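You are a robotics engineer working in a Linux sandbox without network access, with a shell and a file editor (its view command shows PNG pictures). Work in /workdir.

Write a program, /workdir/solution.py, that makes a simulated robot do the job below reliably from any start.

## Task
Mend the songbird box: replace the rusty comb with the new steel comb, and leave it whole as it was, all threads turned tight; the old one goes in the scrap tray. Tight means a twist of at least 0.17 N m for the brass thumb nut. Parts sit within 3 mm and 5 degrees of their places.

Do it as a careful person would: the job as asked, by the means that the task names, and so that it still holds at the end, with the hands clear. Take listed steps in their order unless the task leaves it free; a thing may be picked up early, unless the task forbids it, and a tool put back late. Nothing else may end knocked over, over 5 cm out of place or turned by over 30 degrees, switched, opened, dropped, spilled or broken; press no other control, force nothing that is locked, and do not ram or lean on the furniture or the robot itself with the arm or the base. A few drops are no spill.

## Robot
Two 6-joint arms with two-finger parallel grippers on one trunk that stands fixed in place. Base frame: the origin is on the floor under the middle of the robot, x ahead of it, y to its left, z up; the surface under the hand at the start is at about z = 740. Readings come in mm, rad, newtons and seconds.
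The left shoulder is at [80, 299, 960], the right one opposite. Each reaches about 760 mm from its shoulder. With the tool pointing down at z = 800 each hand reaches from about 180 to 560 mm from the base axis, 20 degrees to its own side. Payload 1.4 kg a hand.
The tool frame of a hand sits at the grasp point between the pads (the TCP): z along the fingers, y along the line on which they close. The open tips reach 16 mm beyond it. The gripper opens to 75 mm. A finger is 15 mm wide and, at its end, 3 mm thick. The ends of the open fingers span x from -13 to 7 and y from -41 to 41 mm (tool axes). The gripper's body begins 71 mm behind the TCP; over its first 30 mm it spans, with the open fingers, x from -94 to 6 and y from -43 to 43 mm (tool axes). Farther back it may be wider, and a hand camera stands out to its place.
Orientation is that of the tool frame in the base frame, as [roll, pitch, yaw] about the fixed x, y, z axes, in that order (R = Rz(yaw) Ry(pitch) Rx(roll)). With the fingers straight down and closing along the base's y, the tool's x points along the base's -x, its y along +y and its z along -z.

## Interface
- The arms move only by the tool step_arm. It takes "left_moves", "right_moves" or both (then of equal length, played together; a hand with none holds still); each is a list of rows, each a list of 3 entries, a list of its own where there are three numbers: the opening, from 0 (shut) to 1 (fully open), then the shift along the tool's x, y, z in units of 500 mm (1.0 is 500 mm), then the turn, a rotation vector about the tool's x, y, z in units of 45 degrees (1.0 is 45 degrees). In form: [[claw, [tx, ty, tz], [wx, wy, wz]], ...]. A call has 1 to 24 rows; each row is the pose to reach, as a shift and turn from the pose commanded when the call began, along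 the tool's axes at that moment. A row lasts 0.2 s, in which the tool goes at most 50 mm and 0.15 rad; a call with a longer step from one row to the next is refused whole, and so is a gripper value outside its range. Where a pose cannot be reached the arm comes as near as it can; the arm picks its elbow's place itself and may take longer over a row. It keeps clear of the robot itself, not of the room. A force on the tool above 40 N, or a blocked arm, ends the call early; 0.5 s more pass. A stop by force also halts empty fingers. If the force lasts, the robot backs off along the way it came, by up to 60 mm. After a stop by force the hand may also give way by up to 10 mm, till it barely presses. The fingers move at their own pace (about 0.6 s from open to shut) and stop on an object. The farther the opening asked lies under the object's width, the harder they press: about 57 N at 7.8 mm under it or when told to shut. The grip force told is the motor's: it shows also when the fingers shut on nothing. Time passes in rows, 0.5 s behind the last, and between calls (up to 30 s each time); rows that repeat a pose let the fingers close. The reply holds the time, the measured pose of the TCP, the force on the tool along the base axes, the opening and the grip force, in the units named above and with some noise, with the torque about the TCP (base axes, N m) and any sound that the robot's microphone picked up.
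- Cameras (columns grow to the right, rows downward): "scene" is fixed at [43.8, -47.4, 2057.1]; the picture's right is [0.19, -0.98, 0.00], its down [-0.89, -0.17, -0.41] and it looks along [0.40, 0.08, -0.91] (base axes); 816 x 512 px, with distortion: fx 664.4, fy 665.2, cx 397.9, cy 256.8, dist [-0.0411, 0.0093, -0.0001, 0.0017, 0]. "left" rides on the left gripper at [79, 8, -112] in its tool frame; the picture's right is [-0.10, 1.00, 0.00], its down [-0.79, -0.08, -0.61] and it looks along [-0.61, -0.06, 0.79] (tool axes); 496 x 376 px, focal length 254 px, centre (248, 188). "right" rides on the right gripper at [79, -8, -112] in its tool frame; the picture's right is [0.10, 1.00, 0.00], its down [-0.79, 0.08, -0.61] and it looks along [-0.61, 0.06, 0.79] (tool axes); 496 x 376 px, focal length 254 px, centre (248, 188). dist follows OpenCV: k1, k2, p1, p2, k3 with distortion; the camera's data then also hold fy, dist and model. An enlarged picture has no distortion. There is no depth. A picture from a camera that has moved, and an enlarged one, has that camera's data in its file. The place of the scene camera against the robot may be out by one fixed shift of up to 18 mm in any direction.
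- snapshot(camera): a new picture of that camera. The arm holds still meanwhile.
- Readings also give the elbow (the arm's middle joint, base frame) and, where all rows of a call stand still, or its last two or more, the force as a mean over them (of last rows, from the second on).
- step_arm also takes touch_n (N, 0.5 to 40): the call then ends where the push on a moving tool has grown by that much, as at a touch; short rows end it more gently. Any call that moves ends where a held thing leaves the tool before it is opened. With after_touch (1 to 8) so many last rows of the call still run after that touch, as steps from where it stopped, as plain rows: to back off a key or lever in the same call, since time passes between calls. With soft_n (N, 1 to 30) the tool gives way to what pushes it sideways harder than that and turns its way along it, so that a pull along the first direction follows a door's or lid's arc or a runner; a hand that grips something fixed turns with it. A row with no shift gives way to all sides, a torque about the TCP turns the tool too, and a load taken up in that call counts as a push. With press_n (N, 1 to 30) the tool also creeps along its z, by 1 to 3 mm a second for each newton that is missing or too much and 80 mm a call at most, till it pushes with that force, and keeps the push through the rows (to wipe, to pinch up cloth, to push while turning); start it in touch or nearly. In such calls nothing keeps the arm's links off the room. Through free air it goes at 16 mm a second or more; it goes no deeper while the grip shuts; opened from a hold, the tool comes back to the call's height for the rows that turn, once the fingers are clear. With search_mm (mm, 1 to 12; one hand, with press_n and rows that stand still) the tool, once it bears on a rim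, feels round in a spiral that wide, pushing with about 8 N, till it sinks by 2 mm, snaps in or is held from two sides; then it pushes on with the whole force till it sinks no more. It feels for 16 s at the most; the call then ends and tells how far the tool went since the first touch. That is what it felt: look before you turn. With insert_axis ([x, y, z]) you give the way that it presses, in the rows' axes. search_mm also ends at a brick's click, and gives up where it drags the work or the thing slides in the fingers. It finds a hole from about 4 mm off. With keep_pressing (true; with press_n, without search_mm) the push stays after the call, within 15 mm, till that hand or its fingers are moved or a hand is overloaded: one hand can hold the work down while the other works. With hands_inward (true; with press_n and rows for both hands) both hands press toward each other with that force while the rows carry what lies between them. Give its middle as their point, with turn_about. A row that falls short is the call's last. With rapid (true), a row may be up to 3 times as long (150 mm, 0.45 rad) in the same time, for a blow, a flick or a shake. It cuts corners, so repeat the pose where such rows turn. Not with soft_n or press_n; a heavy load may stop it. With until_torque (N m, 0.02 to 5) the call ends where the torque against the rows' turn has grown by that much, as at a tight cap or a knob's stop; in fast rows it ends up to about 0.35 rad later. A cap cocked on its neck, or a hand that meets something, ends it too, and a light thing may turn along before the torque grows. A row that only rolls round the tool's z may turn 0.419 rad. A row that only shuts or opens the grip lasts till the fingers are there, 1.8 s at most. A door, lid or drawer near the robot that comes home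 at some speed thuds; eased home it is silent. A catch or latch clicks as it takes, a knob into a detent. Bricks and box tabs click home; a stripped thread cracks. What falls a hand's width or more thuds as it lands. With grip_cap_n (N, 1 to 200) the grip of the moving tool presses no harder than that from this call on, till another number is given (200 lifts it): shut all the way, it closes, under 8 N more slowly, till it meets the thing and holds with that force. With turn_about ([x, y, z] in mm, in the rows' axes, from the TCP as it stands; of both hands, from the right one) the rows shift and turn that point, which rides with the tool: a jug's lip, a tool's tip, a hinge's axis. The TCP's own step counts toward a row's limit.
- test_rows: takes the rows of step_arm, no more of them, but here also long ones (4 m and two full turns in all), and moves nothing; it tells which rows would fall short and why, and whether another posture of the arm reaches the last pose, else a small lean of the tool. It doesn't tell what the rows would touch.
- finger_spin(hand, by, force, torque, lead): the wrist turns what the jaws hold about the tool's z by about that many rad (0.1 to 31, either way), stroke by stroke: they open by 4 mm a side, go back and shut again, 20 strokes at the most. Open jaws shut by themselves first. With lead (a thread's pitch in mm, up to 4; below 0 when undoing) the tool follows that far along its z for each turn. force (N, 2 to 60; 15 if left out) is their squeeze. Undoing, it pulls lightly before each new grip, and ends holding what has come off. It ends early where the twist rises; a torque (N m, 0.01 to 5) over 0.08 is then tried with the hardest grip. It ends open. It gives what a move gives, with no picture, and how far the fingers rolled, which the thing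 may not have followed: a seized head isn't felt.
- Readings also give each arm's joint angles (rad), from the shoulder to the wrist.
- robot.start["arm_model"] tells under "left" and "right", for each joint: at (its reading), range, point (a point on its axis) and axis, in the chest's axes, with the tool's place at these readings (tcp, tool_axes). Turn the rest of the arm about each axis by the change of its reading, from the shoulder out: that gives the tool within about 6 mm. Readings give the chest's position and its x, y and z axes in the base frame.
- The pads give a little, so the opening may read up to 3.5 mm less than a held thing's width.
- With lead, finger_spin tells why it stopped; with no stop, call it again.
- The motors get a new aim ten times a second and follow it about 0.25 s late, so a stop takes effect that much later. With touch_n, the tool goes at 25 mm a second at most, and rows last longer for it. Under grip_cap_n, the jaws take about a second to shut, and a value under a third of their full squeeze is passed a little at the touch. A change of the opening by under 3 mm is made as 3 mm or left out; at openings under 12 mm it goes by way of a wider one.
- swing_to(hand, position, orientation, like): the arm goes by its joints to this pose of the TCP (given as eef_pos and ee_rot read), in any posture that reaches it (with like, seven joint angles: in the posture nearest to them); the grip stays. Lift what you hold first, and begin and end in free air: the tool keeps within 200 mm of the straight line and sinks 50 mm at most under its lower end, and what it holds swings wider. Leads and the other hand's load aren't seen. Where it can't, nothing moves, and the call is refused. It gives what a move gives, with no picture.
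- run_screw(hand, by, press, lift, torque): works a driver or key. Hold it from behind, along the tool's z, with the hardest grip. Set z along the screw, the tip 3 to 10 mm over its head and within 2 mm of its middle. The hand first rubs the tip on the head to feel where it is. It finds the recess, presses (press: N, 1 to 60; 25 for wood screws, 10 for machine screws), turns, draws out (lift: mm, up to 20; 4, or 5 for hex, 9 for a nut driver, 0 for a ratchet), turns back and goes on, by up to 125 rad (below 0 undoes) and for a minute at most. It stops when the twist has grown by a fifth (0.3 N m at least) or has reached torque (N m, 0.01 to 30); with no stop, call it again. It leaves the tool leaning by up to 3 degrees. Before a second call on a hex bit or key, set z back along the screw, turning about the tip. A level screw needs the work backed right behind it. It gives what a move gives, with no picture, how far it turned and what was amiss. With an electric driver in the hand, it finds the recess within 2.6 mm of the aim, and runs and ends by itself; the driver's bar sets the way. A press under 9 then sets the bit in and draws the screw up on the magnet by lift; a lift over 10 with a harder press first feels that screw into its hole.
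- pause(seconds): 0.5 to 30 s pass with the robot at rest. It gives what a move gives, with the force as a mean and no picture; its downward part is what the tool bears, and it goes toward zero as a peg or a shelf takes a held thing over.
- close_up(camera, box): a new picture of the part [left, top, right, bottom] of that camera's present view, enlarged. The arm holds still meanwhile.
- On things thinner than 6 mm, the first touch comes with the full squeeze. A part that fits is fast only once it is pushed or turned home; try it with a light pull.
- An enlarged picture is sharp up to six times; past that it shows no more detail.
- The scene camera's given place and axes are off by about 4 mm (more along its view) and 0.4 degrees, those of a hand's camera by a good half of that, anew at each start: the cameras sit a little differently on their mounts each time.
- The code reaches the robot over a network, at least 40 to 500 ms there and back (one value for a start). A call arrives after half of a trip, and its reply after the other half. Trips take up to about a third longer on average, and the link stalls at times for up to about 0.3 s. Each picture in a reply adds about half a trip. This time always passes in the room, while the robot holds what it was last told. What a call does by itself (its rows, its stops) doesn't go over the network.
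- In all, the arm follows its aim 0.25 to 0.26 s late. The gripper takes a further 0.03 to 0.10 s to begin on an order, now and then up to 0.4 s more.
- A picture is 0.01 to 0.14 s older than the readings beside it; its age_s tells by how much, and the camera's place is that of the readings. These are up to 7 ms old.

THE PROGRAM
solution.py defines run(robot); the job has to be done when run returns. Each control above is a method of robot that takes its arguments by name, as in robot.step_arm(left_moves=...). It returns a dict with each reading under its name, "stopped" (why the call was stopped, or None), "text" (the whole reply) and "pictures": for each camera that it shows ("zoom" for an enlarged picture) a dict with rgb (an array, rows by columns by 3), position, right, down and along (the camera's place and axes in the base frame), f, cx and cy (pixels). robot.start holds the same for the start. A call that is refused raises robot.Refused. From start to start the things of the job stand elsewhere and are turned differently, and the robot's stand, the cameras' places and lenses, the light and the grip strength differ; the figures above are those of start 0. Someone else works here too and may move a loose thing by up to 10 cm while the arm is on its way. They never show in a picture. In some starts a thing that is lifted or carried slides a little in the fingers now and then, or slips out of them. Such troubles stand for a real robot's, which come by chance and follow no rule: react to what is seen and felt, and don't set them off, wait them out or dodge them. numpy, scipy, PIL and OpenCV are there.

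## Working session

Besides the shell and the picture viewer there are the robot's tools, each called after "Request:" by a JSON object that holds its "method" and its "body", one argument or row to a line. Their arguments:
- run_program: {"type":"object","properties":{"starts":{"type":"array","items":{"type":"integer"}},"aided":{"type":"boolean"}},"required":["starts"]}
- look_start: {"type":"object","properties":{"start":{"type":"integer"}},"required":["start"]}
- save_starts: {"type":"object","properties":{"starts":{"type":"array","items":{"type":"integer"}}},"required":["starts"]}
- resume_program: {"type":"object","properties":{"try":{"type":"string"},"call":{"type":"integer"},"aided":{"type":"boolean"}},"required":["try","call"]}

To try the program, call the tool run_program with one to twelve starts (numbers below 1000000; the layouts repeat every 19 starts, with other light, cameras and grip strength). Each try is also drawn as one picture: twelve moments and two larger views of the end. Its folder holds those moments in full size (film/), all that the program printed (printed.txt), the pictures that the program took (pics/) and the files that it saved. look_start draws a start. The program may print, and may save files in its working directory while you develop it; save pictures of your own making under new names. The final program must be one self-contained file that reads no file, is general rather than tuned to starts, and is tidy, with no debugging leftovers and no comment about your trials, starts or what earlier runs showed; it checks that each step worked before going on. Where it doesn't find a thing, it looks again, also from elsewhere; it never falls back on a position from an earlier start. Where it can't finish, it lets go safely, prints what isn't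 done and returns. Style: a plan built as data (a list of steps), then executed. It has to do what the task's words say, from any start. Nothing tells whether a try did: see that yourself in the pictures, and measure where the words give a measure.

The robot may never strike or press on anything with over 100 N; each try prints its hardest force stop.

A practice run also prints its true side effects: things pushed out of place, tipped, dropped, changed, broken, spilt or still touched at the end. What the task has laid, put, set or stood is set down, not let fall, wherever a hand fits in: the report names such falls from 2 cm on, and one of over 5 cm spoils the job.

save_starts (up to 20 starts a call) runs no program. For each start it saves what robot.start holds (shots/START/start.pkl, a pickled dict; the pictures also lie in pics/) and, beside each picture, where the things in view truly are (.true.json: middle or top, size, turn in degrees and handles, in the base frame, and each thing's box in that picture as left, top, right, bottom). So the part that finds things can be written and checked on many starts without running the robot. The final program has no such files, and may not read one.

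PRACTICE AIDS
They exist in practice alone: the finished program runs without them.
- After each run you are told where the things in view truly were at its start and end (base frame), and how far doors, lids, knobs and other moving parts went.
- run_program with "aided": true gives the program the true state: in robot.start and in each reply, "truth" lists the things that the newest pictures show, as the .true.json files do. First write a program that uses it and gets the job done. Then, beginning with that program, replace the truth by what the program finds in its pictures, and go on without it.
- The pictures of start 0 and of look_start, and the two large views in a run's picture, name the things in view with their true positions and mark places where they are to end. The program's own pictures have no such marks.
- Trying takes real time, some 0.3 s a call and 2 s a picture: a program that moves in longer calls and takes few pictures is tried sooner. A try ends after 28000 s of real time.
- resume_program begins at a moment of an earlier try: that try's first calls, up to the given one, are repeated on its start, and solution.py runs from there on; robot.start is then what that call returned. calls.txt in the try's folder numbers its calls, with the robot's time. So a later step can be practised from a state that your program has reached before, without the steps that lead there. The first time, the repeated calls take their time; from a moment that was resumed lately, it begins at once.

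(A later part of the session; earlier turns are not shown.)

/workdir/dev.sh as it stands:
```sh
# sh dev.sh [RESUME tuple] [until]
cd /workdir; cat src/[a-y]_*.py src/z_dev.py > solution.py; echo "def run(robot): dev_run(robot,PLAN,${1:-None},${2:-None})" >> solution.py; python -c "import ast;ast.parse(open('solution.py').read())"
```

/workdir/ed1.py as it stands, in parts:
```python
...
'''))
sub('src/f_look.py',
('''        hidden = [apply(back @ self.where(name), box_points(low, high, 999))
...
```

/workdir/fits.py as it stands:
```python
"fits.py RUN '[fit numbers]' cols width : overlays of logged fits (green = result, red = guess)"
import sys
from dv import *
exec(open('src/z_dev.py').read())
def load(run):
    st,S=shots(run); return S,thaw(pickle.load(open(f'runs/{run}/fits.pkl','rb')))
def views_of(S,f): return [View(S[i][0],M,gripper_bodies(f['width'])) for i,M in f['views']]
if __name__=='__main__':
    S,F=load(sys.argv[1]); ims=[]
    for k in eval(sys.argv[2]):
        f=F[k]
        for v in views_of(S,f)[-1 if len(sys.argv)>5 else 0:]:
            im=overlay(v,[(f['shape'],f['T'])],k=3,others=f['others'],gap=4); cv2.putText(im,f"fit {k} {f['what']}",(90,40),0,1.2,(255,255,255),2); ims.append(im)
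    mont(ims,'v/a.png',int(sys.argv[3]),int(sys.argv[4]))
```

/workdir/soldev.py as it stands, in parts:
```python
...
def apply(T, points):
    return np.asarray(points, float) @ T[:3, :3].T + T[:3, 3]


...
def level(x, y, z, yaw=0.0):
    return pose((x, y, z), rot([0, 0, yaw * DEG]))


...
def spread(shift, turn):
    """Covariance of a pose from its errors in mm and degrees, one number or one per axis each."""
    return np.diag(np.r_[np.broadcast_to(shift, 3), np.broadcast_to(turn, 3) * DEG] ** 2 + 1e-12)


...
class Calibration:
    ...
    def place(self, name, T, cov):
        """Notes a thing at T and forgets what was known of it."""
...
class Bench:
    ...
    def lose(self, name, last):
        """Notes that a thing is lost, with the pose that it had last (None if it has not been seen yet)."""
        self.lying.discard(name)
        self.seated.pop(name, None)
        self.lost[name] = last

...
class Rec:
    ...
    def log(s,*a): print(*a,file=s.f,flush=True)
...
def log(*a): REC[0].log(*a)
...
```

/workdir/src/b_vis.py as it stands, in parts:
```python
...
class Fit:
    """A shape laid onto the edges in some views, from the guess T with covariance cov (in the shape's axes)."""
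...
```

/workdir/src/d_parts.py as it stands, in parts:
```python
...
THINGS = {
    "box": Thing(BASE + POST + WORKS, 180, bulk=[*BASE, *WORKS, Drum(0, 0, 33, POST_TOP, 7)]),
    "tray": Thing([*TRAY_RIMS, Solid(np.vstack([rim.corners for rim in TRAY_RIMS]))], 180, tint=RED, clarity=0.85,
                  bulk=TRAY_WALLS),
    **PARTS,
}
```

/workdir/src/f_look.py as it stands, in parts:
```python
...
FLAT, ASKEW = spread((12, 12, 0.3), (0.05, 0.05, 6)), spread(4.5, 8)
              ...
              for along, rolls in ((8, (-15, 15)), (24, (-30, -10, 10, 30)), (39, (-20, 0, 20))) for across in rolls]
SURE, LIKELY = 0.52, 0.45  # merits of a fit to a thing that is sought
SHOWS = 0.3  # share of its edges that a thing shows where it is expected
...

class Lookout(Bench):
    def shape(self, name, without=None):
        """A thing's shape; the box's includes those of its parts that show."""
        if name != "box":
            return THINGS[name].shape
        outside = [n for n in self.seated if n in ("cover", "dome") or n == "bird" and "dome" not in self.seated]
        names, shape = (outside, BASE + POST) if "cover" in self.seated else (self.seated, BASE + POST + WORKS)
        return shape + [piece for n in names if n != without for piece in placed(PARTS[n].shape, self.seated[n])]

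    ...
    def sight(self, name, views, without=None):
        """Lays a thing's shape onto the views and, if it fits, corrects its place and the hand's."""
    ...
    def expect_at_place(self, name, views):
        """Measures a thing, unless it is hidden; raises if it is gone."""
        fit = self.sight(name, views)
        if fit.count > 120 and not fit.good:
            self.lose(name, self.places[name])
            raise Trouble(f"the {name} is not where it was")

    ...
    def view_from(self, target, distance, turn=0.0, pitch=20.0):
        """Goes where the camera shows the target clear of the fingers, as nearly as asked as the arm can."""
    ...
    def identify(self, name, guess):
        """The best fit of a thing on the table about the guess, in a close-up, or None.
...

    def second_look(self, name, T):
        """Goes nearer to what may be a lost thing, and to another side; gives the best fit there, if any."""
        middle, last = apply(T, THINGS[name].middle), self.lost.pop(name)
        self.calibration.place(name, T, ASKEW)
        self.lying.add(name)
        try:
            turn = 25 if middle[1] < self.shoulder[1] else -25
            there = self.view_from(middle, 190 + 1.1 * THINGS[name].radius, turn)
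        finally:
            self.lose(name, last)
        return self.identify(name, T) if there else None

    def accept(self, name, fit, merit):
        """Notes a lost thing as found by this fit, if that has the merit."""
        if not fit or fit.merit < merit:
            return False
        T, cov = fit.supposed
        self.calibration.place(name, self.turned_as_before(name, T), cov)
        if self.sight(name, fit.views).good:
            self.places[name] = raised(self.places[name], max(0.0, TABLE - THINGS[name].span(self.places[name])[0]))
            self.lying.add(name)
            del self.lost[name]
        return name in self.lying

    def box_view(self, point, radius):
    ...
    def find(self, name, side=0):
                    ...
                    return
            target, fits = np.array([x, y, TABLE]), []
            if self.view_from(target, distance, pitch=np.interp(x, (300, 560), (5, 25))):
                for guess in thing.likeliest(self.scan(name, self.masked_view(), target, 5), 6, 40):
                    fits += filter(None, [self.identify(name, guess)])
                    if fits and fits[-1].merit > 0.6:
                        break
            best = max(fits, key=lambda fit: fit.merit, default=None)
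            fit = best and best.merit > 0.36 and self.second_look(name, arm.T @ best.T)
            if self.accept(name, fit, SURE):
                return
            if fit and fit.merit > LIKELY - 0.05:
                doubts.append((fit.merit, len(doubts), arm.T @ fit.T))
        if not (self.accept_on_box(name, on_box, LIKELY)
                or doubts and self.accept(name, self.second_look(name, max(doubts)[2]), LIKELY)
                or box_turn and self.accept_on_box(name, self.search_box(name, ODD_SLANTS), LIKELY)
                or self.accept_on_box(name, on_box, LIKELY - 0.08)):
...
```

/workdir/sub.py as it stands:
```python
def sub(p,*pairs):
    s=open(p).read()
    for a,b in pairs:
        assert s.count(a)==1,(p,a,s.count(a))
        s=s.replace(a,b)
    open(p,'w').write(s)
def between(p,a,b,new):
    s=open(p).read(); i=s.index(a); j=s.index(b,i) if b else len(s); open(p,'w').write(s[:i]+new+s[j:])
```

View /workdir/v/a.png

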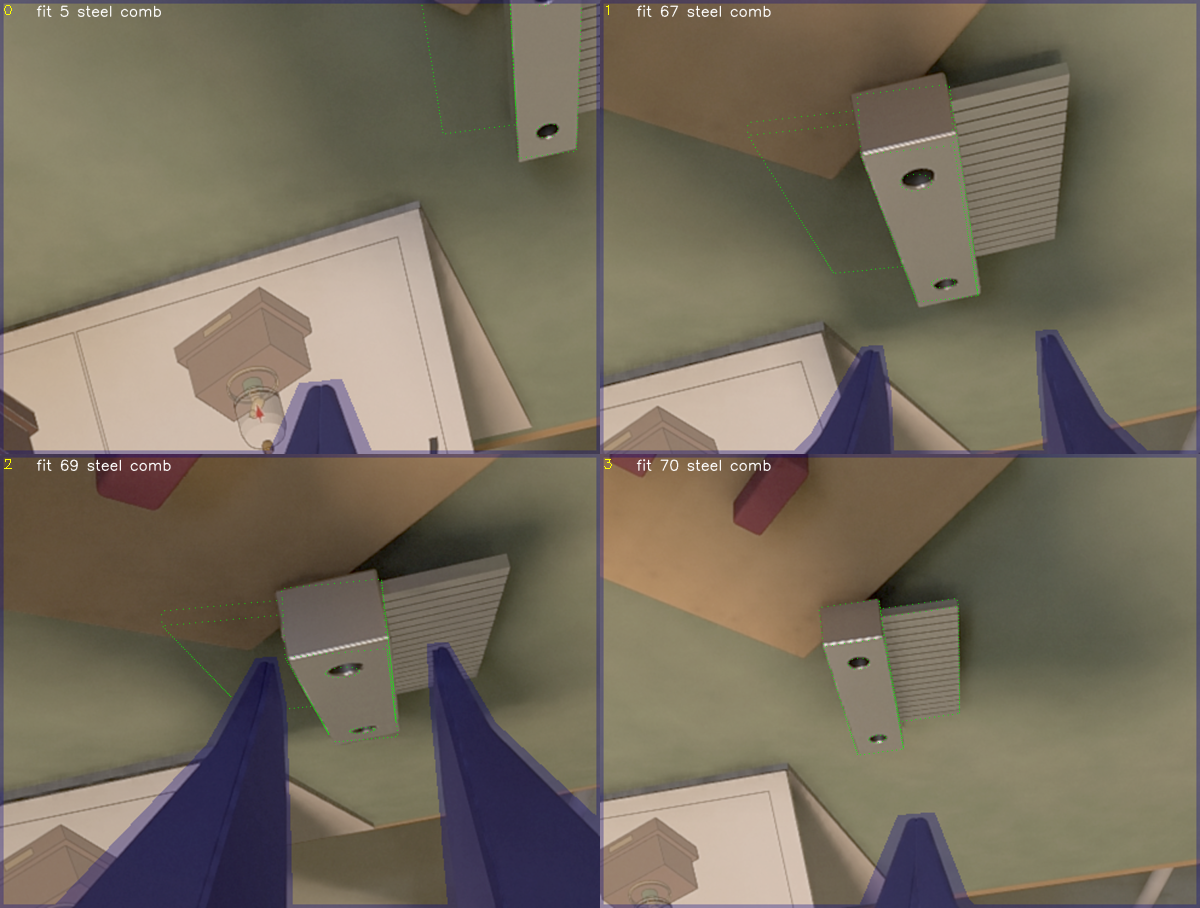

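View /workdir/v/b.png

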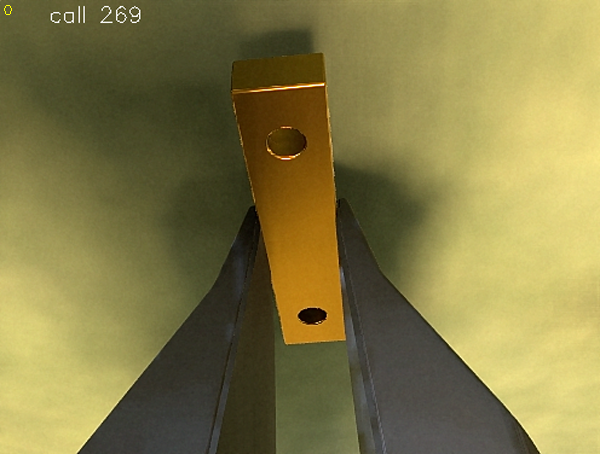

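```bash
cd /workdir && sed -n '/^class Fit/,$p' src/b_vis.py && cat > t51.py <<'E'
import sys,glob
from fits import *
for d in sorted(glob.glob('runs/04[57]_start1??')):
    run=d.split('/')[-1]; S,F=load(run); out=[]
    for k,f in enumerate(F):
        if f['what'] in('steel comb','bird','rusty comb'):
            V=views_of(S,f)
            a=Fit(V,f['shape'],f['T'],spread(1.5,2),f['others']); b=Fit(V,f['shape'],f['T']@level(0,0,0,180),spread(1.5,2),f['others'])
            out.append(f"{f['what'][0]}{k}:{a.share*100:.0f}/{b.share*100:.0f}"+('!!' if b.share>a.share-0.05 else ''))
    print(run,' '.join(out),flush=True)
E
time python t51.py
```

```text
class Fit:
    """A shape laid onto the edges in some views, from the guess T with covariance cov (in the shape's axes)."""

    def __init__(self, views, shape, T, cov, others=(), search=True):
        self.views, self.shape, self.others = views, shape, others
        self.guess, self.prior = T, np.linalg.inv(cov)
        self.T, self.cov, self.score, self.share, self.count = T, cov, 0.0, 0.0, 0
        starts = self.search(cov) if search else [T]
        results = [result for result in map(self.refine, starts) if result]
        if results:
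            self.score, self.share, self.count, self.T, self.cov = max(results, key=lambda result: result[0])
        self.merit = (self.score + 0.25 * self.count) / (self.count + 30)

    def marks(self, T, gap):
        found = [Marks(view, self.shape, T, self.others, gap) for view in self.views]
        return [marks for marks in found if len(marks.points) > 2]

    def evidence(self):
        """The support with each stretch of the picture counted once, by which quite different poses compare."""
        total = 0.0
        for marks in self.marks(self.T, 2):
            offset, weight, _ = marks.measure(self.T, 2)
            pixels = marks.view.pixels(apply(self.T, marks.points))
            cells = np.unique(pixels // 5, axis=0, return_inverse=True)[1].ravel()
            total += (np.bincount(cells, weight * np.exp(-offset ** 2) - 0.3) / np.bincount(cells)).sum()
        return total

    def search(self, cov):
        """A few distinct poses with good support, by sampling round the guess ever more finely."""
        marks = self.marks(self.guess, 5)
        if not marks:
            return []
        rates = np.vstack([m.measure(self.guess, 1)[2] for m in marks])
        metric = rates.T @ rates / len(rates)
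        blur = float(np.clip(np.sqrt(np.trace(metric @ cov)) / 3, 1, 8))
        random = np.random.default_rng(0)
        pool = np.vstack([np.zeros(6), random.normal(size=(2500, 6)) @ np.linalg.cholesky(cov).T * 1.2])
        for last in (False, False, False, False, True):
            value = sum(m.support(self.guess, pool, round(blur, 1)) for m in marks)
            value -= 0.002 * len(rates) * np.einsum("ni,ij,nj->n", pool, self.prior, pool)
            if last:
                break
            step = np.linalg.cholesky(np.linalg.inv(2 * self.prior + metric / (0.6 * blur) ** 2))
            best = self.distinct(pool, value, metric, 0.7 * blur, 24)
            pool = np.vstack([best, np.repeat(best, 50, axis=0) + random.normal(size=(50 * len(best), 6)) @ step.T])
            blur = max(1.0, blur * 0.62)
        return [self.guess @ nudge(x) for x in self.distinct(pool, value, metric, 2.0, 3)]

    @staticmethod
    def distinct(pool, value, metric, apart, count):
        pool, chosen = pool[np.argsort(-value)[:600]], []
        while len(pool) and len(chosen) < count:
            chosen.append(pool[0])
            pool = pool[np.einsum("ni,ij,nj->n", pool - pool[0], metric, pool - pool[0]) > apart ** 2]
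        return np.array(chosen)

    def refine(self, T):
        for reach in (4, 3, 2, 2):
            marks = self.marks(T, 3)
            if not marks:
                return None
            offset, weight, rates = (np.concatenate(x) for x in zip(*(m.measure(T, reach) for m in marks)))
            away, x = as_nudge(inv(self.guess) @ T), np.zeros(6)
            for _ in range(6):
                miss = offset - rates @ x
                w = 0.3 * weight / (1 + (miss / (0.35 * reach)) ** 2) ** 2
                info = rates.T @ (rates * w[:, None]) + self.prior
                x = np.linalg.solve(info, rates.T @ (w * offset) - self.prior @ away)
            T = T @ nudge(x)
        hits, away = weight * np.exp(-(miss / 0.8) ** 2), as_nudge(inv(self.guess) @ T)
        return (hits - 0.25).sum() - 0.5 * away @ self.prior @ away, hits.mean(), len(hits), T, np.linalg.inv(info)

Traceback (most recent call last):
  File "/workdir/t51.py", line 4, in <module>
    run=d.split('/')[-1]; S,F=load(run); out=[]
                              ~~~~^^^^^
  File "/workdir/fits.py", line 6, in load
    st,S=shots(run); return S,thaw(pickle.load(open(f'runs/{run}/fits.pkl','rb')))
         ~~~~~^^^^^
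  File "/workdir/dv.py", line 33, in shots
    L=loadlog(run); S=[]
  File "/workdir/dv.py", line 28, in loadlog
    files=sorted([f for f in os.listdir(f'/workdir/runs/{run}/pics') if f.endswith('.png')],key=lambda f:int(f.split('_')[0]))
                             ~~~~~~~~~~^^^^^^^^^^^^^^^^^^^^^^^^^^^^^
FileNotFoundError: [Errno 2] No such file or directory: '/workdir/runs/045_start166/pics'

real	0m0.379s
user	0m0.555s
sys	0m0.029s
```

```bash
cd /workdir && ls -d runs/*/pics | tr '\n' ' '; sed -i 's/04\[57\]/047/' t51.py && time python t51.py
```

```text
runs/002_start0/pics runs/046_start174/pics runs/046_start175/pics runs/046_start176/pics runs/046_start177/pics runs/046_start178/pics runs/046_start179/pics runs/046_start180/pics runs/046_start181/pics runs/047_start180/pics runs/047_start182/pics runs/047_start183/pics runs/047_start184/pics runs/047_start185/pics runs/047_start186/pics runs/047_start187/pics runs/047_start188/pics 047_start180 s5:83/47 b16:60/33 b17:59/39 b18:65/48 r59:75/51 r62:69/47 r63:58/59!! s64:81/57 s65:72/52 s66:65/48 s67:71/49 s68:70/49 s69:65/47 s70:77/64 s71:72/64 s72:70/54 s73:73/49 s74:69/52 s76:70/51 b125:57/38 b126:60/43 b127:60/47 b128:60/41 b129:66/42 b131:59/37
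047_start182 s5:66/49 b16:57/29 b17:58/43 b18:56/39 r60:71/50 r63:43/29 r64:52/50!! s65:69/51 s66:64/53 s67:65/49 s68:61/43 s69:64/40 s70:68/45 s71:73/59 s72:62/52 s73:63/55 s74:67/47 s75:66/47 s77:63/45 b124:56/34 b125:53/40 b126:50/46!! b127:56/26 b128:58/33 b130:53/29 b132:48/27 b134:51/27 b136:52/27 b138:49/28 b140:52/31
047_start183 s5:65/51 b16:45/25 b17:47/27 b18:49/32 r60:63/45 r63:47/29 r64:38/35!! s65:54/46 s66:53/47 s67:61/50 s68:60/46 s69:54/32 s70:66/47 s71:63/57 s72:54/51!! s73:58/51 s74:65/50 s75:57/42 s77:57/42 b124:48/27 b125:46/29 b126:42/33 b127:47/31 b128:50/22 b130:48/24 b132:50/27
047_start184 s5:78/51 b16:61/47 b17:63/49 b18:62/48 r61:76/56 r64:73/52 r65:73/62 s66:72/60 s67:81/64 s68:77/63 s69:80/58 s70:78/56 s72:75/56 b119:65/41 b120:68/48 b121:64/54 b122:63/43 b123:69/31 b125:63/41
047_start185 s5:67/46 b16:55/35 b17:62/44 b18:62/47 r60:67/41 r63:55/36 r64:61/55 s65:71/52 s66:68/45 s67:70/48 s68:70/40 s69:74/43 s70:76/54 s71:66/45 s72:65/55 s73:66/51 s74:74/46 s75:69/44 s77:70/47 b126:55/38 b127:54/38 b128:55/37 b129:67/41 b130:63/39 b132:55/31 b134:53/34 b136:59/37
047_start186 s5:79/58 b16:55/39 b17:56/37 b18:60/45 r60:72/53 r63:48/32 r64:58/55!! s65:80/57 s66:71/59 s67:74/60 s68:75/51 s69:69/51 s70:74/60 s71:76/67 s72:72/67 s73:71/65 s74:73/58 s75:69/51 s77:67/52 b124:54/36 b125:51/34 b126:50/36 b127:58/33 b128:58/33 b130:55/31 b132:55/34 b134:55/33 b136:56/32 b138:52/31 b140:53/31 b142:55/30 b144:53/32 b146:56/28 b148:56/30 b150:60/29
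047_start187 s5:70/44 b16:57/29 b17:58/24 b18:58/44 r60:65/49 r63:66/43 r64:55/53!! s65:71/47 s66:66/51 s67:61/49 s68:68/47 s69:62/44 s71:64/45 b118:55/39 b119:54/41 b120:51/41 b121:59/23 b122:62/44 b124:57/34 b126:58/38 b128:60/40 b130:53/32 b132:58/36 b134:55/33
047_start188 s5:69/83!! b16:56/39 b17:61/45 b18:64/48 r62:69/51 r65:61/43 r66:69/62 s67:42/74!! s68:47/74!! s69:46/71!! s70:66/51 s71:80/55 s72:75/52 s73:73/56 s74:80/45 s75:63/40 s76:66/46 s77:67/59 s78:65/54 s79:67/51 s80:76/45 s81:70/43 s82:66/56 s83:69/59 s84:71/58 s85:71/58 s86:77/54 s87:73/51 s89:74/51 b136:63/33 b137:60/39 b138:61/46 b139:63/44 b140:62/36 b142:61/36
real	0m45.713s
user	0m47.095s
sys	0m0.845s
```

```bash
cd /workdir && cp -r src old/src_ctx12a && python - <<'E'
from sub import sub,between
p='src/f_look.py'
sub(p,('''        """Measures a thing, unless it is hidden; raises if it is gone."""
        fit = self.sight(name, views)
        if fit.count > 120 and not fit.good:
''','''        """Measures a thing, unless it is hidden; raises if it is gone or lies the other way round."""
        fit = self.sight(name, views)
        if fit.count > 120 and (not fit.good or name in ("steel comb", "bird") and turned_round(fit)):
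'''),('''class Lookout(Bench):''','''def turned_round(fit):
    """Whether a shape suits its views clearly better the other way round."""
    same, other = (Fit(fit.views, fit.shape, fit.T @ level(0, 0, 0, turn), spread(1.5, 2), fit.others).share
                   for turn in (0, 180))
    return other > same + 0.06


class Lookout(Bench):'''),
('''            fit = best and best.merit > 0.36 and self.second_look''','''            fit = best and best.merit > FAINT and self.second_look'''),
('''SURE, LIKELY = 0.52, 0.45  #''','''SURE, LIKELY, FAINT = 0.52, 0.45, 0.36  #'''))
between(p,'    def second_look(','    def accept(self','''    def second_look(self, name, T):
        """Goes nearer to what may be a lost thing, and to another side; gives the best fit there, if any.

        What fits at the border of the picture is looked at anew.
        """
        thing = THINGS[name]
        for _ in range(3):
            middle, last = apply(T, thing.middle), self.lost.pop(name)
            self.calibration.place(name, T, ASKEW)
            self.lying.add(name)
            try:
                there = self.view_from(middle, 190 + 1.1 * thing.radius, 25 if middle[1] < self.shoulder[1] else -25)
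            finally:
                self.lose(name, last)
            fit = there and self.identify(name, T)
            if not fit or fit.merit < FAINT:
                break
            T = self.arm.T @ fit.T
            log(f"    second look {name} merit {fit.merit:.2f} off {np.linalg.norm(apply(T, thing.middle) - middle):.0f}") #dev
            if np.linalg.norm(apply(T, thing.middle) - middle) < 0.2 * thing.radius + 25:
                return fit
        return None

''')
E
sh dev.sh && cat multi.sh && cat src/d_parts.py
```

```text
# sh multi.sh "{START:(RUN,TAG,until),...}"
cd /workdir; cat src/[a-y]_*.py src/z_dev.py > solution.py
echo "def run(robot):
    r=$1[int(re.search(r'start(\d+)',os.getcwd())[1])]; dev_run(robot,PLAN,r[:2],r[2])" >> solution.py; python -c "import ast;ast.parse(open('solution.py').read())"


# ---------------------------------------------------------------- the box and its parts
# Every frame has its origin under the middle of the thing. On the box, the label faces -x and the studs stand at +y.

def tipped(y, z, degrees):
    return pose((0, y, z), rot([degrees * DEG, 0, 0]))


def placed(shape, T):
    return [Placed(piece, T) for piece in shape]


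STUD_X, STUD_Y, POST_TOP = 27.0, 56.0, 121.0
THREAD_PITCH = 0.8
TIGHT, TIGHT_ENOUGH = 0.29, 0.21  # N m: the 0.17 asked for, with room for the error of the reading
DOWN = 2.0  # a nut that stands less high over its seat may be bearing on the bar
SUNK = 2.5  # one that comes tight this far under its seat is upside down
LOOSE = 4.0  # one that stands higher may have left the thread
BASE = [Block((-64, -93, 0), (64, 93, 26), 5)]
POST = [Drum(0, 0, 33, POST_TOP, 3)]
WORKS = [Block((-45.5, -74.7, 26), (45.5, 74.7, 33), 0.8), Block((-36, 5.6, 33.8), (36, 22.5, 50.7), 8.44),
         Drum(16.2, -47.3, 33, 46.8, 20, (False, True)), Drum(-26, -40, 33, 36.7, 13, (False, True)),
         Block((-38.8, 47, 33), (38.8, 65, 41)), *[Drum(x, STUD_Y, 41, 72.4, 2.55) for x in (-STUD_X, STUD_X)]]
TRAY_RIMS = [Lines(*[[(13 - a, y, z), (a - 13, y, z)] for y in (-b, b)],
                   *[[(x, 13 - b, z), (x, b - 13, z)] for x in (-a, a)])
             for a, b, z in ((64.7, 54.6, 21.5), (60.8, 51, 0))]
TRAY_FLOOR = 4.0
TRAY_WALLS = [Block(*np.sort(np.array(corners) * [side, side, 1], axis=0)) for side in (-1, 1)
              for corners in ([(58, -55, 0), (65, 55, 22)], [(-65, 48, 0), (65, 55, 22)])]
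COVER = [Block((-53, -82, 0), (53, 82, 68)), Drum(0, 0, 68, 84, 16)]
COVER_RING = [Placed(Block((39, -11, 68), (43.3, 11, 73)), level(0, 0, 0, yaw)) for yaw in range(0, 360, 30)]
BRASS, GILT, WOOD, RUST, STEEL, RED = (0.57, 0.05), (0.54, 0.07), (0.51, 0.16), (0.65, 0.08), (0.4, 0.26), (0.7, 0.11)


# A way to take a part: the point between the pads, the axis they close along (None: any across z) and their reading.
Pinch = collections.namedtuple("Pinch", "point axis width")


def pinching(point, yaw, pitch, bank, depth):
    """A hand that has the point between its pads, depth beyond the TCP; bank leans it towards one finger."""
    return level(*point, yaw) @ pose(axes=rot(bank * DEG * X)) @ tool(pitch=pitch) @ pose(-depth * UP)


class Thing:
    """A shape that looks the same when turned by symmetry degrees (0: by any).

    Fallen over, it lies with one of the directions ups on top. Tint is the colour of the shape's first piece.
    Clarity is below 1 where its edges are faint. Its bulk is that of the shape's solid pieces, if not given.
    """

    def __init__(self, shape, symmetry, ups=(), tint=None, clarity=1.0, bulk=None):
        self.shape, self.symmetry, self.tint, self.clarity = shape, symmetry, tint, clarity
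        self.corners = np.vstack([piece.corners for piece in shape])
        self.low, self.high = self.corners.min(axis=0), self.corners.max(axis=0)
        self.middle, self.radius = (self.low + self.high) / 2, np.linalg.norm(self.high - self.low) / 2
        self.bulk = [Solid(piece.corners) for piece in bulk or shape
                     if isinstance(getattr(piece, "piece", piece), Solid)]
        self.core = np.vstack([solid.core(self.radius / 10) for solid in self.bulk])
        self.rests = [self.resting(turning(up, UP)) for up in (UP, *ups)]

    def resting(self, axes):
        """Its pose with these axes, standing on z = 0 with its middle over the origin."""
        return pose((*-(axes @ self.middle)[:2], -(self.corners @ axes[2]).min()), axes)

    def span(self, T):
        """The heights of its lowest and highest points at T."""
        heights = apply(T, self.corners)[:, 2]
        return heights.min(), heights.max()

    def headings(self, rest, slack):
        """The turns from the pose rest that bring it within about slack of any other turn."""
        period = self.symmetry if abs(rest[2, 2]) > 0.99 else 360
        return np.linspace(-period / 2, period / 2, int(period * DEG * self.radius / (2 * slack)) + 1, endpoint=False)

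    def likeliest(self, scored, count, shift, turn=180):
        """The best of some scored poses, each apart from the others by that shift or turn."""
        found = []
        for _, T in sorted(scored, key=lambda row: -row[0]):
            if len(found) < count and all(np.linalg.norm(apply(T, self.middle) - apply(other, self.middle)) > shift
                                          or np.linalg.norm(rotvec(inv(T) @ other)) > turn * DEG for other in found):
                found.append(T)
        return found

    def off_colour(self, fit):
        """How far the colour under a fit is from the thing's own."""
        view, corners = fit.views[-1], self.shape[0].corners
        eye = apply(inv(fit.T), view.mount[:3, 3])
        if self.tint is None or np.mean(np.any([piece.hides(eye, corners) for piece in self.shape[1:]], axis=0)) > 0.85:
            return 0.0
        return np.linalg.norm(view.tint(apply(fit.T, corners)) - self.tint)

    def tilt(self, T):
        """The degrees from its pose T to the nearest way in which it rests on a level surface."""
        ups = [unit(T[2, :3] * [1, 1, 0] + 1e-9 * X) if not self.symmetry and abs(rest[2, 2]) < 0.5 else rest[2, :3]
               for rest in self.rests]
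        return np.arccos(min(1.0, max(up @ T[2, :3] for up in ups))) / DEG

    def gap(self, T, points):
        """The least distance from the points to the thing at T."""
        local = apply(inv(T), points)
        return min(solid.gap(local) for solid in self.bulk)


class Part(Thing):
    """A part of the box.

    It is taken by the first of its pinches, shifted by along and at need by up to leeway, the fingertips no lower
    than floor. On the box the hand faces along yaw with pitch. Raised by free, it is off what it sits on; raised
    by entry, it begins to fit. Let go of with a lean of up to steady, it falls back upright.
    """

    def __init__(self, shape, seat, pinches, floor, yaw, pitch, entry, free,
                 squeeze=200, along=0, leeway=0, steady=30, **looks):
        super().__init__(shape, **looks)
        self.seat, self.pinches, self.floor = pose(seat), [Pinch(*pinch) for pinch in pinches], floor
        self.grip, self.width = self.pinches[0].point[2], self.pinches[0].width
        self.yaw, self.pitch, self.entry, self.free = yaw, pitch, entry, free
        self.squeeze, self.along, self.leeway, self.steady = squeeze, along, leeway, steady

    def grasp(self, yaw, pitch, bank=0.0, along=0.0):
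        """The hand's pose in the frame of the upright part."""
        depth = TIP - (self.grip - self.floor - 5.8 * np.sin(pitch * DEG)) / np.cos(pitch * DEG)
        return pinching(apply(level(0, 0, self.grip, yaw), along * X), yaw, pitch, bank, depth)

    def all_pinches(self):
        """Every way to take it: how awkward that is, the pinch, the axis to close along and a lean off that axis."""
        round_axes = [level(0, 0, 0, angle)[:3, 1] for angle in range(0, 360, 15)]
        shifts, leans = {0, -self.leeway, self.leeway}, (0, -10, 10) if self.leeway else [0]
        for rank, pinch in enumerate(self.pinches):
            axes = round_axes if pinch.axis is None else (pinch.axis, -pinch.axis)
            for axis, along, askew in itertools.product(axes, shifts, leans):
                yield 2 * rank + abs(along) / 5 + abs(askew), pinch._replace(point=pinch.point + along * X), axis, askew


def holes(*heights):
    return [Circle(x, 0, z, 3.3) for x in (-STUD_X, STUD_X) for z in heights]


COMB = [Block((-39, -9, 0), (39, 9, 13)), Block((-34.9, -32.4, 0.5), (34.9, -9, 3.4)), *holes(0, 13)]
UPTURN = pose((0, 11.7, 13), np.diag([-1.0, 1, -1]))


def nut(x):
    return Part([Drum(0, 0, 4, 14, 12.4), Drum(0, 0, 0, 4, 7), Circle(0, 0, 14, 2.75), Circle(0, 0, 0, 4.2)],
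                (x, STUD_Y, 63), [(z * UP, None, 23.3) for z in (9, 6)], floor=2, yaw=0, pitch=13,
                entry=10.5, free=10.5, steady=45, symmetry=0, ups=(X, -UP), tint=BRASS)


def comb(pitch, along, tint):
    return Part(COMB, (0, STUD_Y, 41), [(9.5 * UP, Y, 17.2), ((0, -11.7, 2), Y, 40.5), (6.5 * UP, UP, 12.2)],
                floor=5, yaw=0, pitch=pitch, entry=32.5, free=32.5, along=along, leeway=20,
                symmetry=360, ups=(-UP, -Y), tint=tint)


PARTS = {
    "dome": Part([Drum(0, 0, 82.8, 94.3, 9), Circle(0, 0, 96, 6.9), Drum(0, 0, 0.4, 48, 38, (True, False)),
                  Placed(Ball(), pose(48 * UP), (37.8, 37.8, 34))],
                 (0, 0, 94), [(89 * UP, None, 17)], floor=82, yaw=0, pitch=27, entry=5, free=58, squeeze=35,
                 symmetry=0, ups=[X], tint=BRASS, clarity=0.7),
    "bird": Part([Drum(0, 0, 0, 12.5, 9.5), Placed(Ball(), tipped(0.5, 24.9, -27), (8.6, 13.8, 8.3)),
                  Placed(Ball(), tipped(-11, 35.2, 0), (6.6, 6.6, 6.6)),
                  Placed(Block((-3.7, -5.6, -1), (3.7, 5.6, 1)), tipped(19.2, 18.4, -12))],
                 (0, 0, 111), [*[(z * UP, None, 17.8) for z in (7.5, 4, 1.5)], ((0, -7.5, 20.9), UP, 40.5)],
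                 floor=2.8, yaw=-90, pitch=28, entry=10, free=10, steady=17,
                 symmetry=360, ups=(X, -X), tint=GILT, clarity=0.8),
    "cover": Part([*COVER, Circle(0, 0, 73, 43.3), Circle(0, 0, 73, 39.4)],
                  (0, 0, 26), [(78 * UP, None, 31)], floor=71, yaw=0, pitch=22, entry=35, free=95,
                  symmetry=180, ups=(X, Y), tint=WOOD, bulk=COVER + COVER_RING),
    "near nut": nut(-STUD_X),
    "far nut": nut(STUD_X),
    "bar": Part([Block((-38.6, -7.8, 0.1), (38.6, 7.8, 8.9)), *holes(0, 9)],
                (0, STUD_Y, 54), [(6 * UP, Y, 15), (4.5 * UP, UP, 8.2)], floor=2.6, yaw=0, pitch=15, entry=19.5,
                free=19.5, leeway=20, steady=50, symmetry=180, ups=[Y], tint=BRASS),
    "rusty comb": comb(pitch=36, along=-20, tint=RUST),
    "upturned comb": Part(placed(COMB, UPTURN), (0, STUD_Y - 11.7, 41),
                          [(10.5 * UP, Y, 40.5), ((0, 11.7, 6.5), UP, 12.2)], floor=4, yaw=0, pitch=36, entry=32.5,
                          free=32.5, along=-20, leeway=20, symmetry=360, ups=(-UP, -Y), tint=RUST),
    "steel comb": comb(pitch=15, along=0, tint=STEEL),
}
THINGS = {
    "box": Thing(BASE + POST + WORKS, 180, bulk=[*BASE, *WORKS, Drum(0, 0, 33, POST_TOP, 7)]),
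    "tray": Thing([*TRAY_RIMS, Solid(np.vstack([rim.corners for rim in TRAY_RIMS]))], 180, tint=RED, clarity=0.85,
                  bulk=TRAY_WALLS),
    **PARTS,
}
```

```bash
cd /workdir && sh multi.sh "{188:('047_start188',11,12)}"
```

```text
(no output)
```

Request:
{"method": "resume_program", "body": {
  "try": "047_start188",
  "call": 322
}}

```text
start 188: the program ran to its end; ended at 700 s after 90 calls; force stops 0; side effects: none; picture: runs/048_start188/film.png
truly, at the start (base frame, mm): songbird box middle [530.0, 190.0, 800.0], turned -90.0 degrees; steel comb middle [682.0, 463.0, 749.0], turned 78.0 degrees; walnut cover middle [530.0, 190.0, 808.0], turned -90.0 degrees; clear dome middle [530.0, 190.0, 882.0], turned -90.0 degrees; yellow bird middle [530.0, 194.0, 871.0], turned -90.0 degrees; scrap tray top [608.0, -25.0, 744.0], turned -90.0 degrees; scrap tray middle [608.0, -25.0, 751.0], turned -90.0 degrees; spares board middle [586.0, 442.0, 746.0], turned -55.0 degrees
truly, at the end (base frame, mm): songbird box middle [530.0, 190.0, 800.0], turned -90.0 degrees; steel comb middle [530.0, 235.0, 787.0], turned -90.0 degrees; clamp bar middle [348.0, 4.0, 744.0], turned -135.0 degrees; walnut cover middle [403.0, 431.0, 782.0], turned -69.0 degrees; clear dome middle [370.0, 126.0, 788.0], turned -118.0 degrees; brass thumb nut middle [444.0, 41.0, 747.0], turned -84.0 degrees; brass thumb nut middle [449.0, -50.0, 747.0], turned -107.0 degrees; yellow bird middle [397.0, 249.0, 760.0], turned -8.0 degrees; rusty comb middle [606.0, -26.0, 750.0], turned -121.0 degrees; scrap tray top [608.0, -25.0, 744.0], turned -90.0 degrees; spares board middle [586.0, 442.0, 746.0], turned -55.0 degrees; scrap tray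 middle [608.0, -25.0, 751.0], turned -90.0 degrees; songbird leaflet middle [822.0, 184.0, 873.0], turned -92.0 degrees
put the steel comb on: the steel comb is not where it was
done
```

```bash
cd /workdir && grep -v guess runs/048_start188/dbg.txt | cut -c1-150 | head -16; sh dev.sh
```

```text
== step 11 at call 322 real 0s cpu 1s: put the steel comb on
#323 20r  t=563 p=[655.2, 456.9, 804.9] F=[-3.9, -0.9, -0.4] Tz=0.01 w=31.2 
  sight steel comb fit0 pic[0] share=0.36 n=543 d=[-1.7  -4.09 -1.64 -0.46 -0.36 -0.02]
!! TROUBLE put the steel comb on the steel comb is not where it was 
== step 11r324 at call 324 real 6s cpu 2s: recover
#325 2r  t=564 p=[652.8, 456.4, 800.4] F=[2.5, 1.5, -0.4] Tz=-0.01 w=31.2 
#326 3r  t=566 p=[652.4, 456.7, 800.2] F=[4.4, 1.5, -0.3] Tz=0.01 w=42.2 
#327 8r  t=568 p=[652.0, 456.7, 862.4] F=[1.8, -0.1, -0.1] Tz=0.02 w=42.2 
#328 8r  t=570 p=[556.9, 426.7, 941.5] F=[-1.9, -0.9, -0.8] Tz=-0.02 w=0.0 
#331 7r  t=580 p=[580.8, 491.1, 855.3] F=[-4.8, -2.6, 0.2] Tz=0.04 w=0.0 
    second look steel comb merit 0.65 off 2
  sight steel comb fit1 pic[3] share=0.69 n=379 d=[-0.59  1.75 -4.07  2.26 -7.91  0.46]
#333 12r  t=588 p=[656.0, 455.0, 812.6] F=[0.7, 0.1, 1.2] Tz=0.0 w=30.0 
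  sight steel comb fit2 pic[4] share=0.51 n=452 d=[ 2.02  0.04 -2.72 -0.09 -0.27  0.14]
#335 5r  t=590 p=[654.2, 454.9, 779.2] F=[-0.7, 0.4, 0.5] Tz=0.0 w=30.0 
  sight steel comb fit3 pic[5] share=0.49 n=486 d=[ 0.25 -0.33 -0.72 -0.08  0.04  0.  ]
```

Request:
{"method": "run_program", "body": {
  "starts": [188,189,190,191,192,193,194,195]
}}

```text
start 188: the program ran to its end; ended at 1289 s after 738 calls; force stops 0; side effects: none; picture: runs/049_start188/film.png
truly, at the start (base frame, mm): songbird box middle [530.0, 190.0, 800.0], turned -90.0 degrees; steel comb middle [682.0, 463.0, 749.0], turned 78.0 degrees; walnut cover middle [530.0, 190.0, 808.0], turned -90.0 degrees; clear dome middle [530.0, 190.0, 882.0], turned -90.0 degrees; yellow bird middle [530.0, 194.0, 871.0], turned -90.0 degrees; scrap tray top [608.0, -25.0, 744.0], turned -90.0 degrees; scrap tray middle [608.0, -25.0, 751.0], turned -90.0 degrees; spares board middle [586.0, 442.0, 746.0], turned -55.0 degrees
truly, at the end (base frame, mm): songbird box middle [530.0, 191.0, 800.0], turned -90.0 degrees; walnut cover middle [529.0, 190.0, 808.0], turned -90.0 degrees; clear dome middle [530.0, 190.0, 882.0], turned -90.0 degrees; yellow bird middle [530.0, 194.0, 871.0], turned -89.0 degrees; rusty comb middle [606.0, -23.0, 750.0], turned -121.0 degrees; scrap tray top [608.0, -25.0, 744.0], turned -90.0 degrees; spares board middle [586.0, 442.0, 746.0], turned -55.0 degrees
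put the steel comb on: the steel comb lay where the fingers can't take it
done

start 189: the program ran to its end; ended at 1353 s after 688 calls; force stops 0; side effects: none; picture: runs/049_start189/film.png
truly, at the start (base frame, mm): songbird box middle [530.0, 190.0, 800.0], turned -90.0 degrees; steel comb middle [592.0, 410.0, 758.0], turned 157.0 degrees; walnut cover middle [530.0, 190.0, 808.0], turned -90.0 degrees; clear dome middle [530.0, 190.0, 882.0], turned -90.0 degrees; yellow bird middle [530.0, 194.0, 871.0], turned -90.0 degrees; scrap tray top [615.0, -23.0, 744.0], turned -87.0 degrees; scrap tray middle [615.0, -23.0, 751.0], turned -87.0 degrees
truly, at the end (base frame, mm): songbird box middle [530.0, 191.0, 800.0], turned -90.0 degrees; walnut cover middle [529.0, 191.0, 808.0], turned -90.0 degrees; clear dome middle [530.0, 191.0, 882.0], turned -90.0 degrees; yellow bird middle [530.0, 195.0, 871.0], turned -89.0 degrees; rusty comb middle [616.0, -26.0, 750.0], turned -121.0 degrees; scrap tray top [615.0, -23.0, 744.0], turned -87.0 degrees; spares board middle [625.0, 429.0, 746.0], turned -85.0 degrees
put the rusty comb in the scrap tray: the rusty comb slipped out of the fingers
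done

start 190: the program ran to its end; ended at 1163 s after 727 calls; force stops 0; side effects: none; picture: runs/049_start190/film.png
truly, at the start (base frame, mm): songbird box middle [530.0, 190.0, 800.0], turned -90.0 degrees; steel comb middle [621.0, 390.0, 752.0], turned -130.0 degrees; walnut cover middle [530.0, 190.0, 808.0], turned -90.0 degrees; clear dome middle [530.0, 190.0, 882.0], turned -90.0 degrees; yellow bird middle [530.0, 194.0, 871.0], turned -90.0 degrees; scrap tray top [592.0, -16.0, 744.0], turned -95.0 degrees; scrap tray middle [592.0, -16.0, 751.0], turned -95.0 degrees
truly, at the end (base frame, mm): songbird box middle [530.0, 190.0, 800.0], turned -90.0 degrees; walnut cover middle [529.0, 190.0, 808.0], turned -90.0 degrees; clear dome middle [530.0, 190.0, 882.0], turned -90.0 degrees; yellow bird middle [530.0, 194.0, 871.0], turned -89.0 degrees; rusty comb middle [590.0, -16.0, 750.0], turned -120.0 degrees; scrap tray top [592.0, -16.0, 744.0], turned -95.0 degrees; spares board middle [611.0, 437.0, 746.0], turned -94.0 degrees
done

start 191: the program ran to its end; ended at 1193 s after 978 calls; force stops 0; side effects: none; picture: runs/049_start191/film.png
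truly, at the start (base frame, mm): songbird box middle [530.0, 140.0, 800.0], turned -90.0 degrees; steel comb middle [655.0, 306.0, 746.0], turned 74.0 degrees; walnut cover middle [530.0, 140.0, 808.0], turned -90.0 degrees; clear dome middle [530.0, 140.0, 882.0], turned -90.0 degrees; yellow bird middle [530.0, 144.0, 871.0], turned -90.0 degrees; scrap tray top [610.0, -45.0, 744.0], turned -93.0 degrees; spares board middle [573.0, 370.0, 746.0], turned -110.0 degrees; scrap tray middle [610.0, -45.0, 751.0], turned -93.0 degrees
truly, at the end (base frame, mm): songbird box middle [530.0, 140.0, 800.0], turned -90.0 degrees; walnut cover middle [529.0, 140.0, 808.0], turned -90.0 degrees; clear dome middle [530.0, 141.0, 882.0], turned -90.0 degrees; yellow bird middle [530.0, 144.0, 871.0], turned -89.0 degrees; rusty comb middle [610.0, -46.0, 750.0], turned -122.0 degrees; scrap tray top [610.0, -45.0, 744.0], turned -93.0 degrees; spares board middle [568.0, 373.0, 746.0], turned -113.0 degrees
take the bar off: something is in the way of the bar
done

start 192: the program ran to its end; ended at 1294 s after 706 calls; force stops 0; side effects: none; picture: runs/049_start192/film.png
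truly, at the start (base frame, mm): songbird box middle [530.0, 140.0, 800.0], turned -90.0 degrees; steel comb middle [617.0, 384.0, 754.0], turned -50.0 degrees; walnut cover middle [530.0, 140.0, 808.0], turned -90.0 degrees; clear dome middle [530.0, 140.0, 882.0], turned -90.0 degrees; yellow bird middle [530.0, 144.0, 871.0], turned -90.0 degrees; scrap tray top [602.0, -69.0, 744.0], turned -101.0 degrees; spares board middle [583.0, 354.0, 746.0], turned -127.0 degrees; scrap tray middle [602.0, -69.0, 751.0], turned -101.0 degrees
truly, at the end (base frame, mm): songbird box middle [530.0, 141.0, 800.0], turned -90.0 degrees; walnut cover middle [529.0, 141.0, 808.0], turned -90.0 degrees; clear dome middle [530.0, 141.0, 882.0], turned -90.0 degrees; yellow bird middle [529.0, 145.0, 871.0], turned -88.0 degrees; rusty comb middle [598.0, -65.0, 750.0], turned -124.0 degrees; scrap tray top [602.0, -69.0, 744.0], turned -101.0 degrees; spares board middle [583.0, 354.0, 746.0], turned -127.0 degrees
put the steel comb on: the steel comb is not where it was
done

start 193: the program ran to its end; ended at 1216 s after 709 calls; force stops 0; side effects: none; picture: runs/049_start193/film.png
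truly, at the start (base frame, mm): songbird box middle [530.0, 140.0, 800.0], turned -90.0 degrees; steel comb middle [631.0, 363.0, 752.0], turned 15.0 degrees; walnut cover middle [530.0, 140.0, 808.0], turned -90.0 degrees; clear dome middle [530.0, 140.0, 882.0], turned -90.0 degrees; yellow bird middle [530.0, 144.0, 871.0], turned -90.0 degrees; scrap tray top [604.0, -71.0, 744.0], turned -71.0 degrees; scrap tray middle [604.0, -71.0, 751.0], turned -71.0 degrees; spares board middle [571.0, 327.0, 746.0], turned -109.0 degrees
truly, at the end (base frame, mm): songbird box middle [530.0, 140.0, 800.0], turned -90.0 degrees; walnut cover middle [530.0, 140.0, 808.0], turned -89.0 degrees; clear dome middle [531.0, 139.0, 882.0], turned -85.0 degrees; yellow bird middle [530.0, 144.0, 871.0], turned -86.0 degrees; rusty comb middle [600.0, -69.0, 750.0], turned -125.0 degrees; scrap tray top [604.0, -71.0, 744.0], turned -71.0 degrees; spares board middle [572.0, 327.0, 746.0], turned -109.0 degrees
take the dome off: the dome slipped out of the fingers
done

start 194: the program ran to its end; ended at 1278 s after 687 calls; force stops 0; side effects: none; picture: runs/049_start194/film.png
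truly, at the start (base frame, mm): songbird box middle [480.0, 190.0, 800.0], turned -90.0 degrees; steel comb middle [519.0, 401.0, 752.0], turned 47.0 degrees; walnut cover middle [480.0, 190.0, 808.0], turned -90.0 degrees; clear dome middle [480.0, 190.0, 882.0], turned -90.0 degrees; yellow bird middle [480.0, 194.0, 871.0], turned -90.0 degrees; scrap tray top [565.0, -21.0, 744.0], turned -86.0 degrees; scrap tray middle [565.0, -21.0, 751.0], turned -86.0 degrees; spares board middle [553.0, 435.0, 746.0], turned -61.0 degrees
truly, at the end (base frame, mm): songbird box middle [480.0, 191.0, 800.0], turned -90.0 degrees; walnut cover middle [479.0, 190.0, 808.0], turned -90.0 degrees; clear dome middle [480.0, 190.0, 882.0], turned -91.0 degrees; yellow bird middle [480.0, 194.0, 871.0], turned -88.0 degrees; rusty comb middle [563.0, -21.0, 750.0], turned -121.0 degrees; scrap tray top [565.0, -21.0, 744.0], turned -86.0 degrees; spares board middle [553.0, 435.0, 746.0], turned -61.0 degrees
done

start 195: the program ran to its end; ended at 1271 s after 881 calls; force stops 0; side effects: none; picture: runs/049_start195/film.png
truly, at the start (base frame, mm): songbird box middle [480.0, 190.0, 800.0], turned -90.0 degrees; steel comb middle [610.0, 407.0, 752.0], turned -10.0 degrees; walnut cover middle [480.0, 190.0, 808.0], turned -90.0 degrees; clear dome middle [480.0, 190.0, 882.0], turned -90.0 degrees; yellow bird middle [480.0, 194.0, 871.0], turned -90.0 degrees; scrap tray top [551.0, -12.0, 744.0], turned -86.0 degrees; scrap tray middle [551.0, -12.0, 751.0], turned -86.0 degrees; spares board middle [572.0, 435.0, 746.0], turned -102.0 degrees
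truly, at the end (base frame, mm): songbird box middle [480.0, 190.0, 800.0], turned -90.0 degrees; walnut cover middle [479.0, 190.0, 808.0], turned -90.0 degrees; clear dome middle [480.0, 189.0, 882.0], turned -90.0 degrees; yellow bird middle [480.0, 194.0, 871.0], turned -89.0 degrees; rusty comb middle [549.0, -13.0, 750.0], turned -123.0 degrees; scrap tray top [551.0, -12.0, 744.0], turned -86.0 degrees; spares board middle [570.0, 436.0, 746.0], turned -102.0 degrees
put the cover on: the cover is not where it was
done
```

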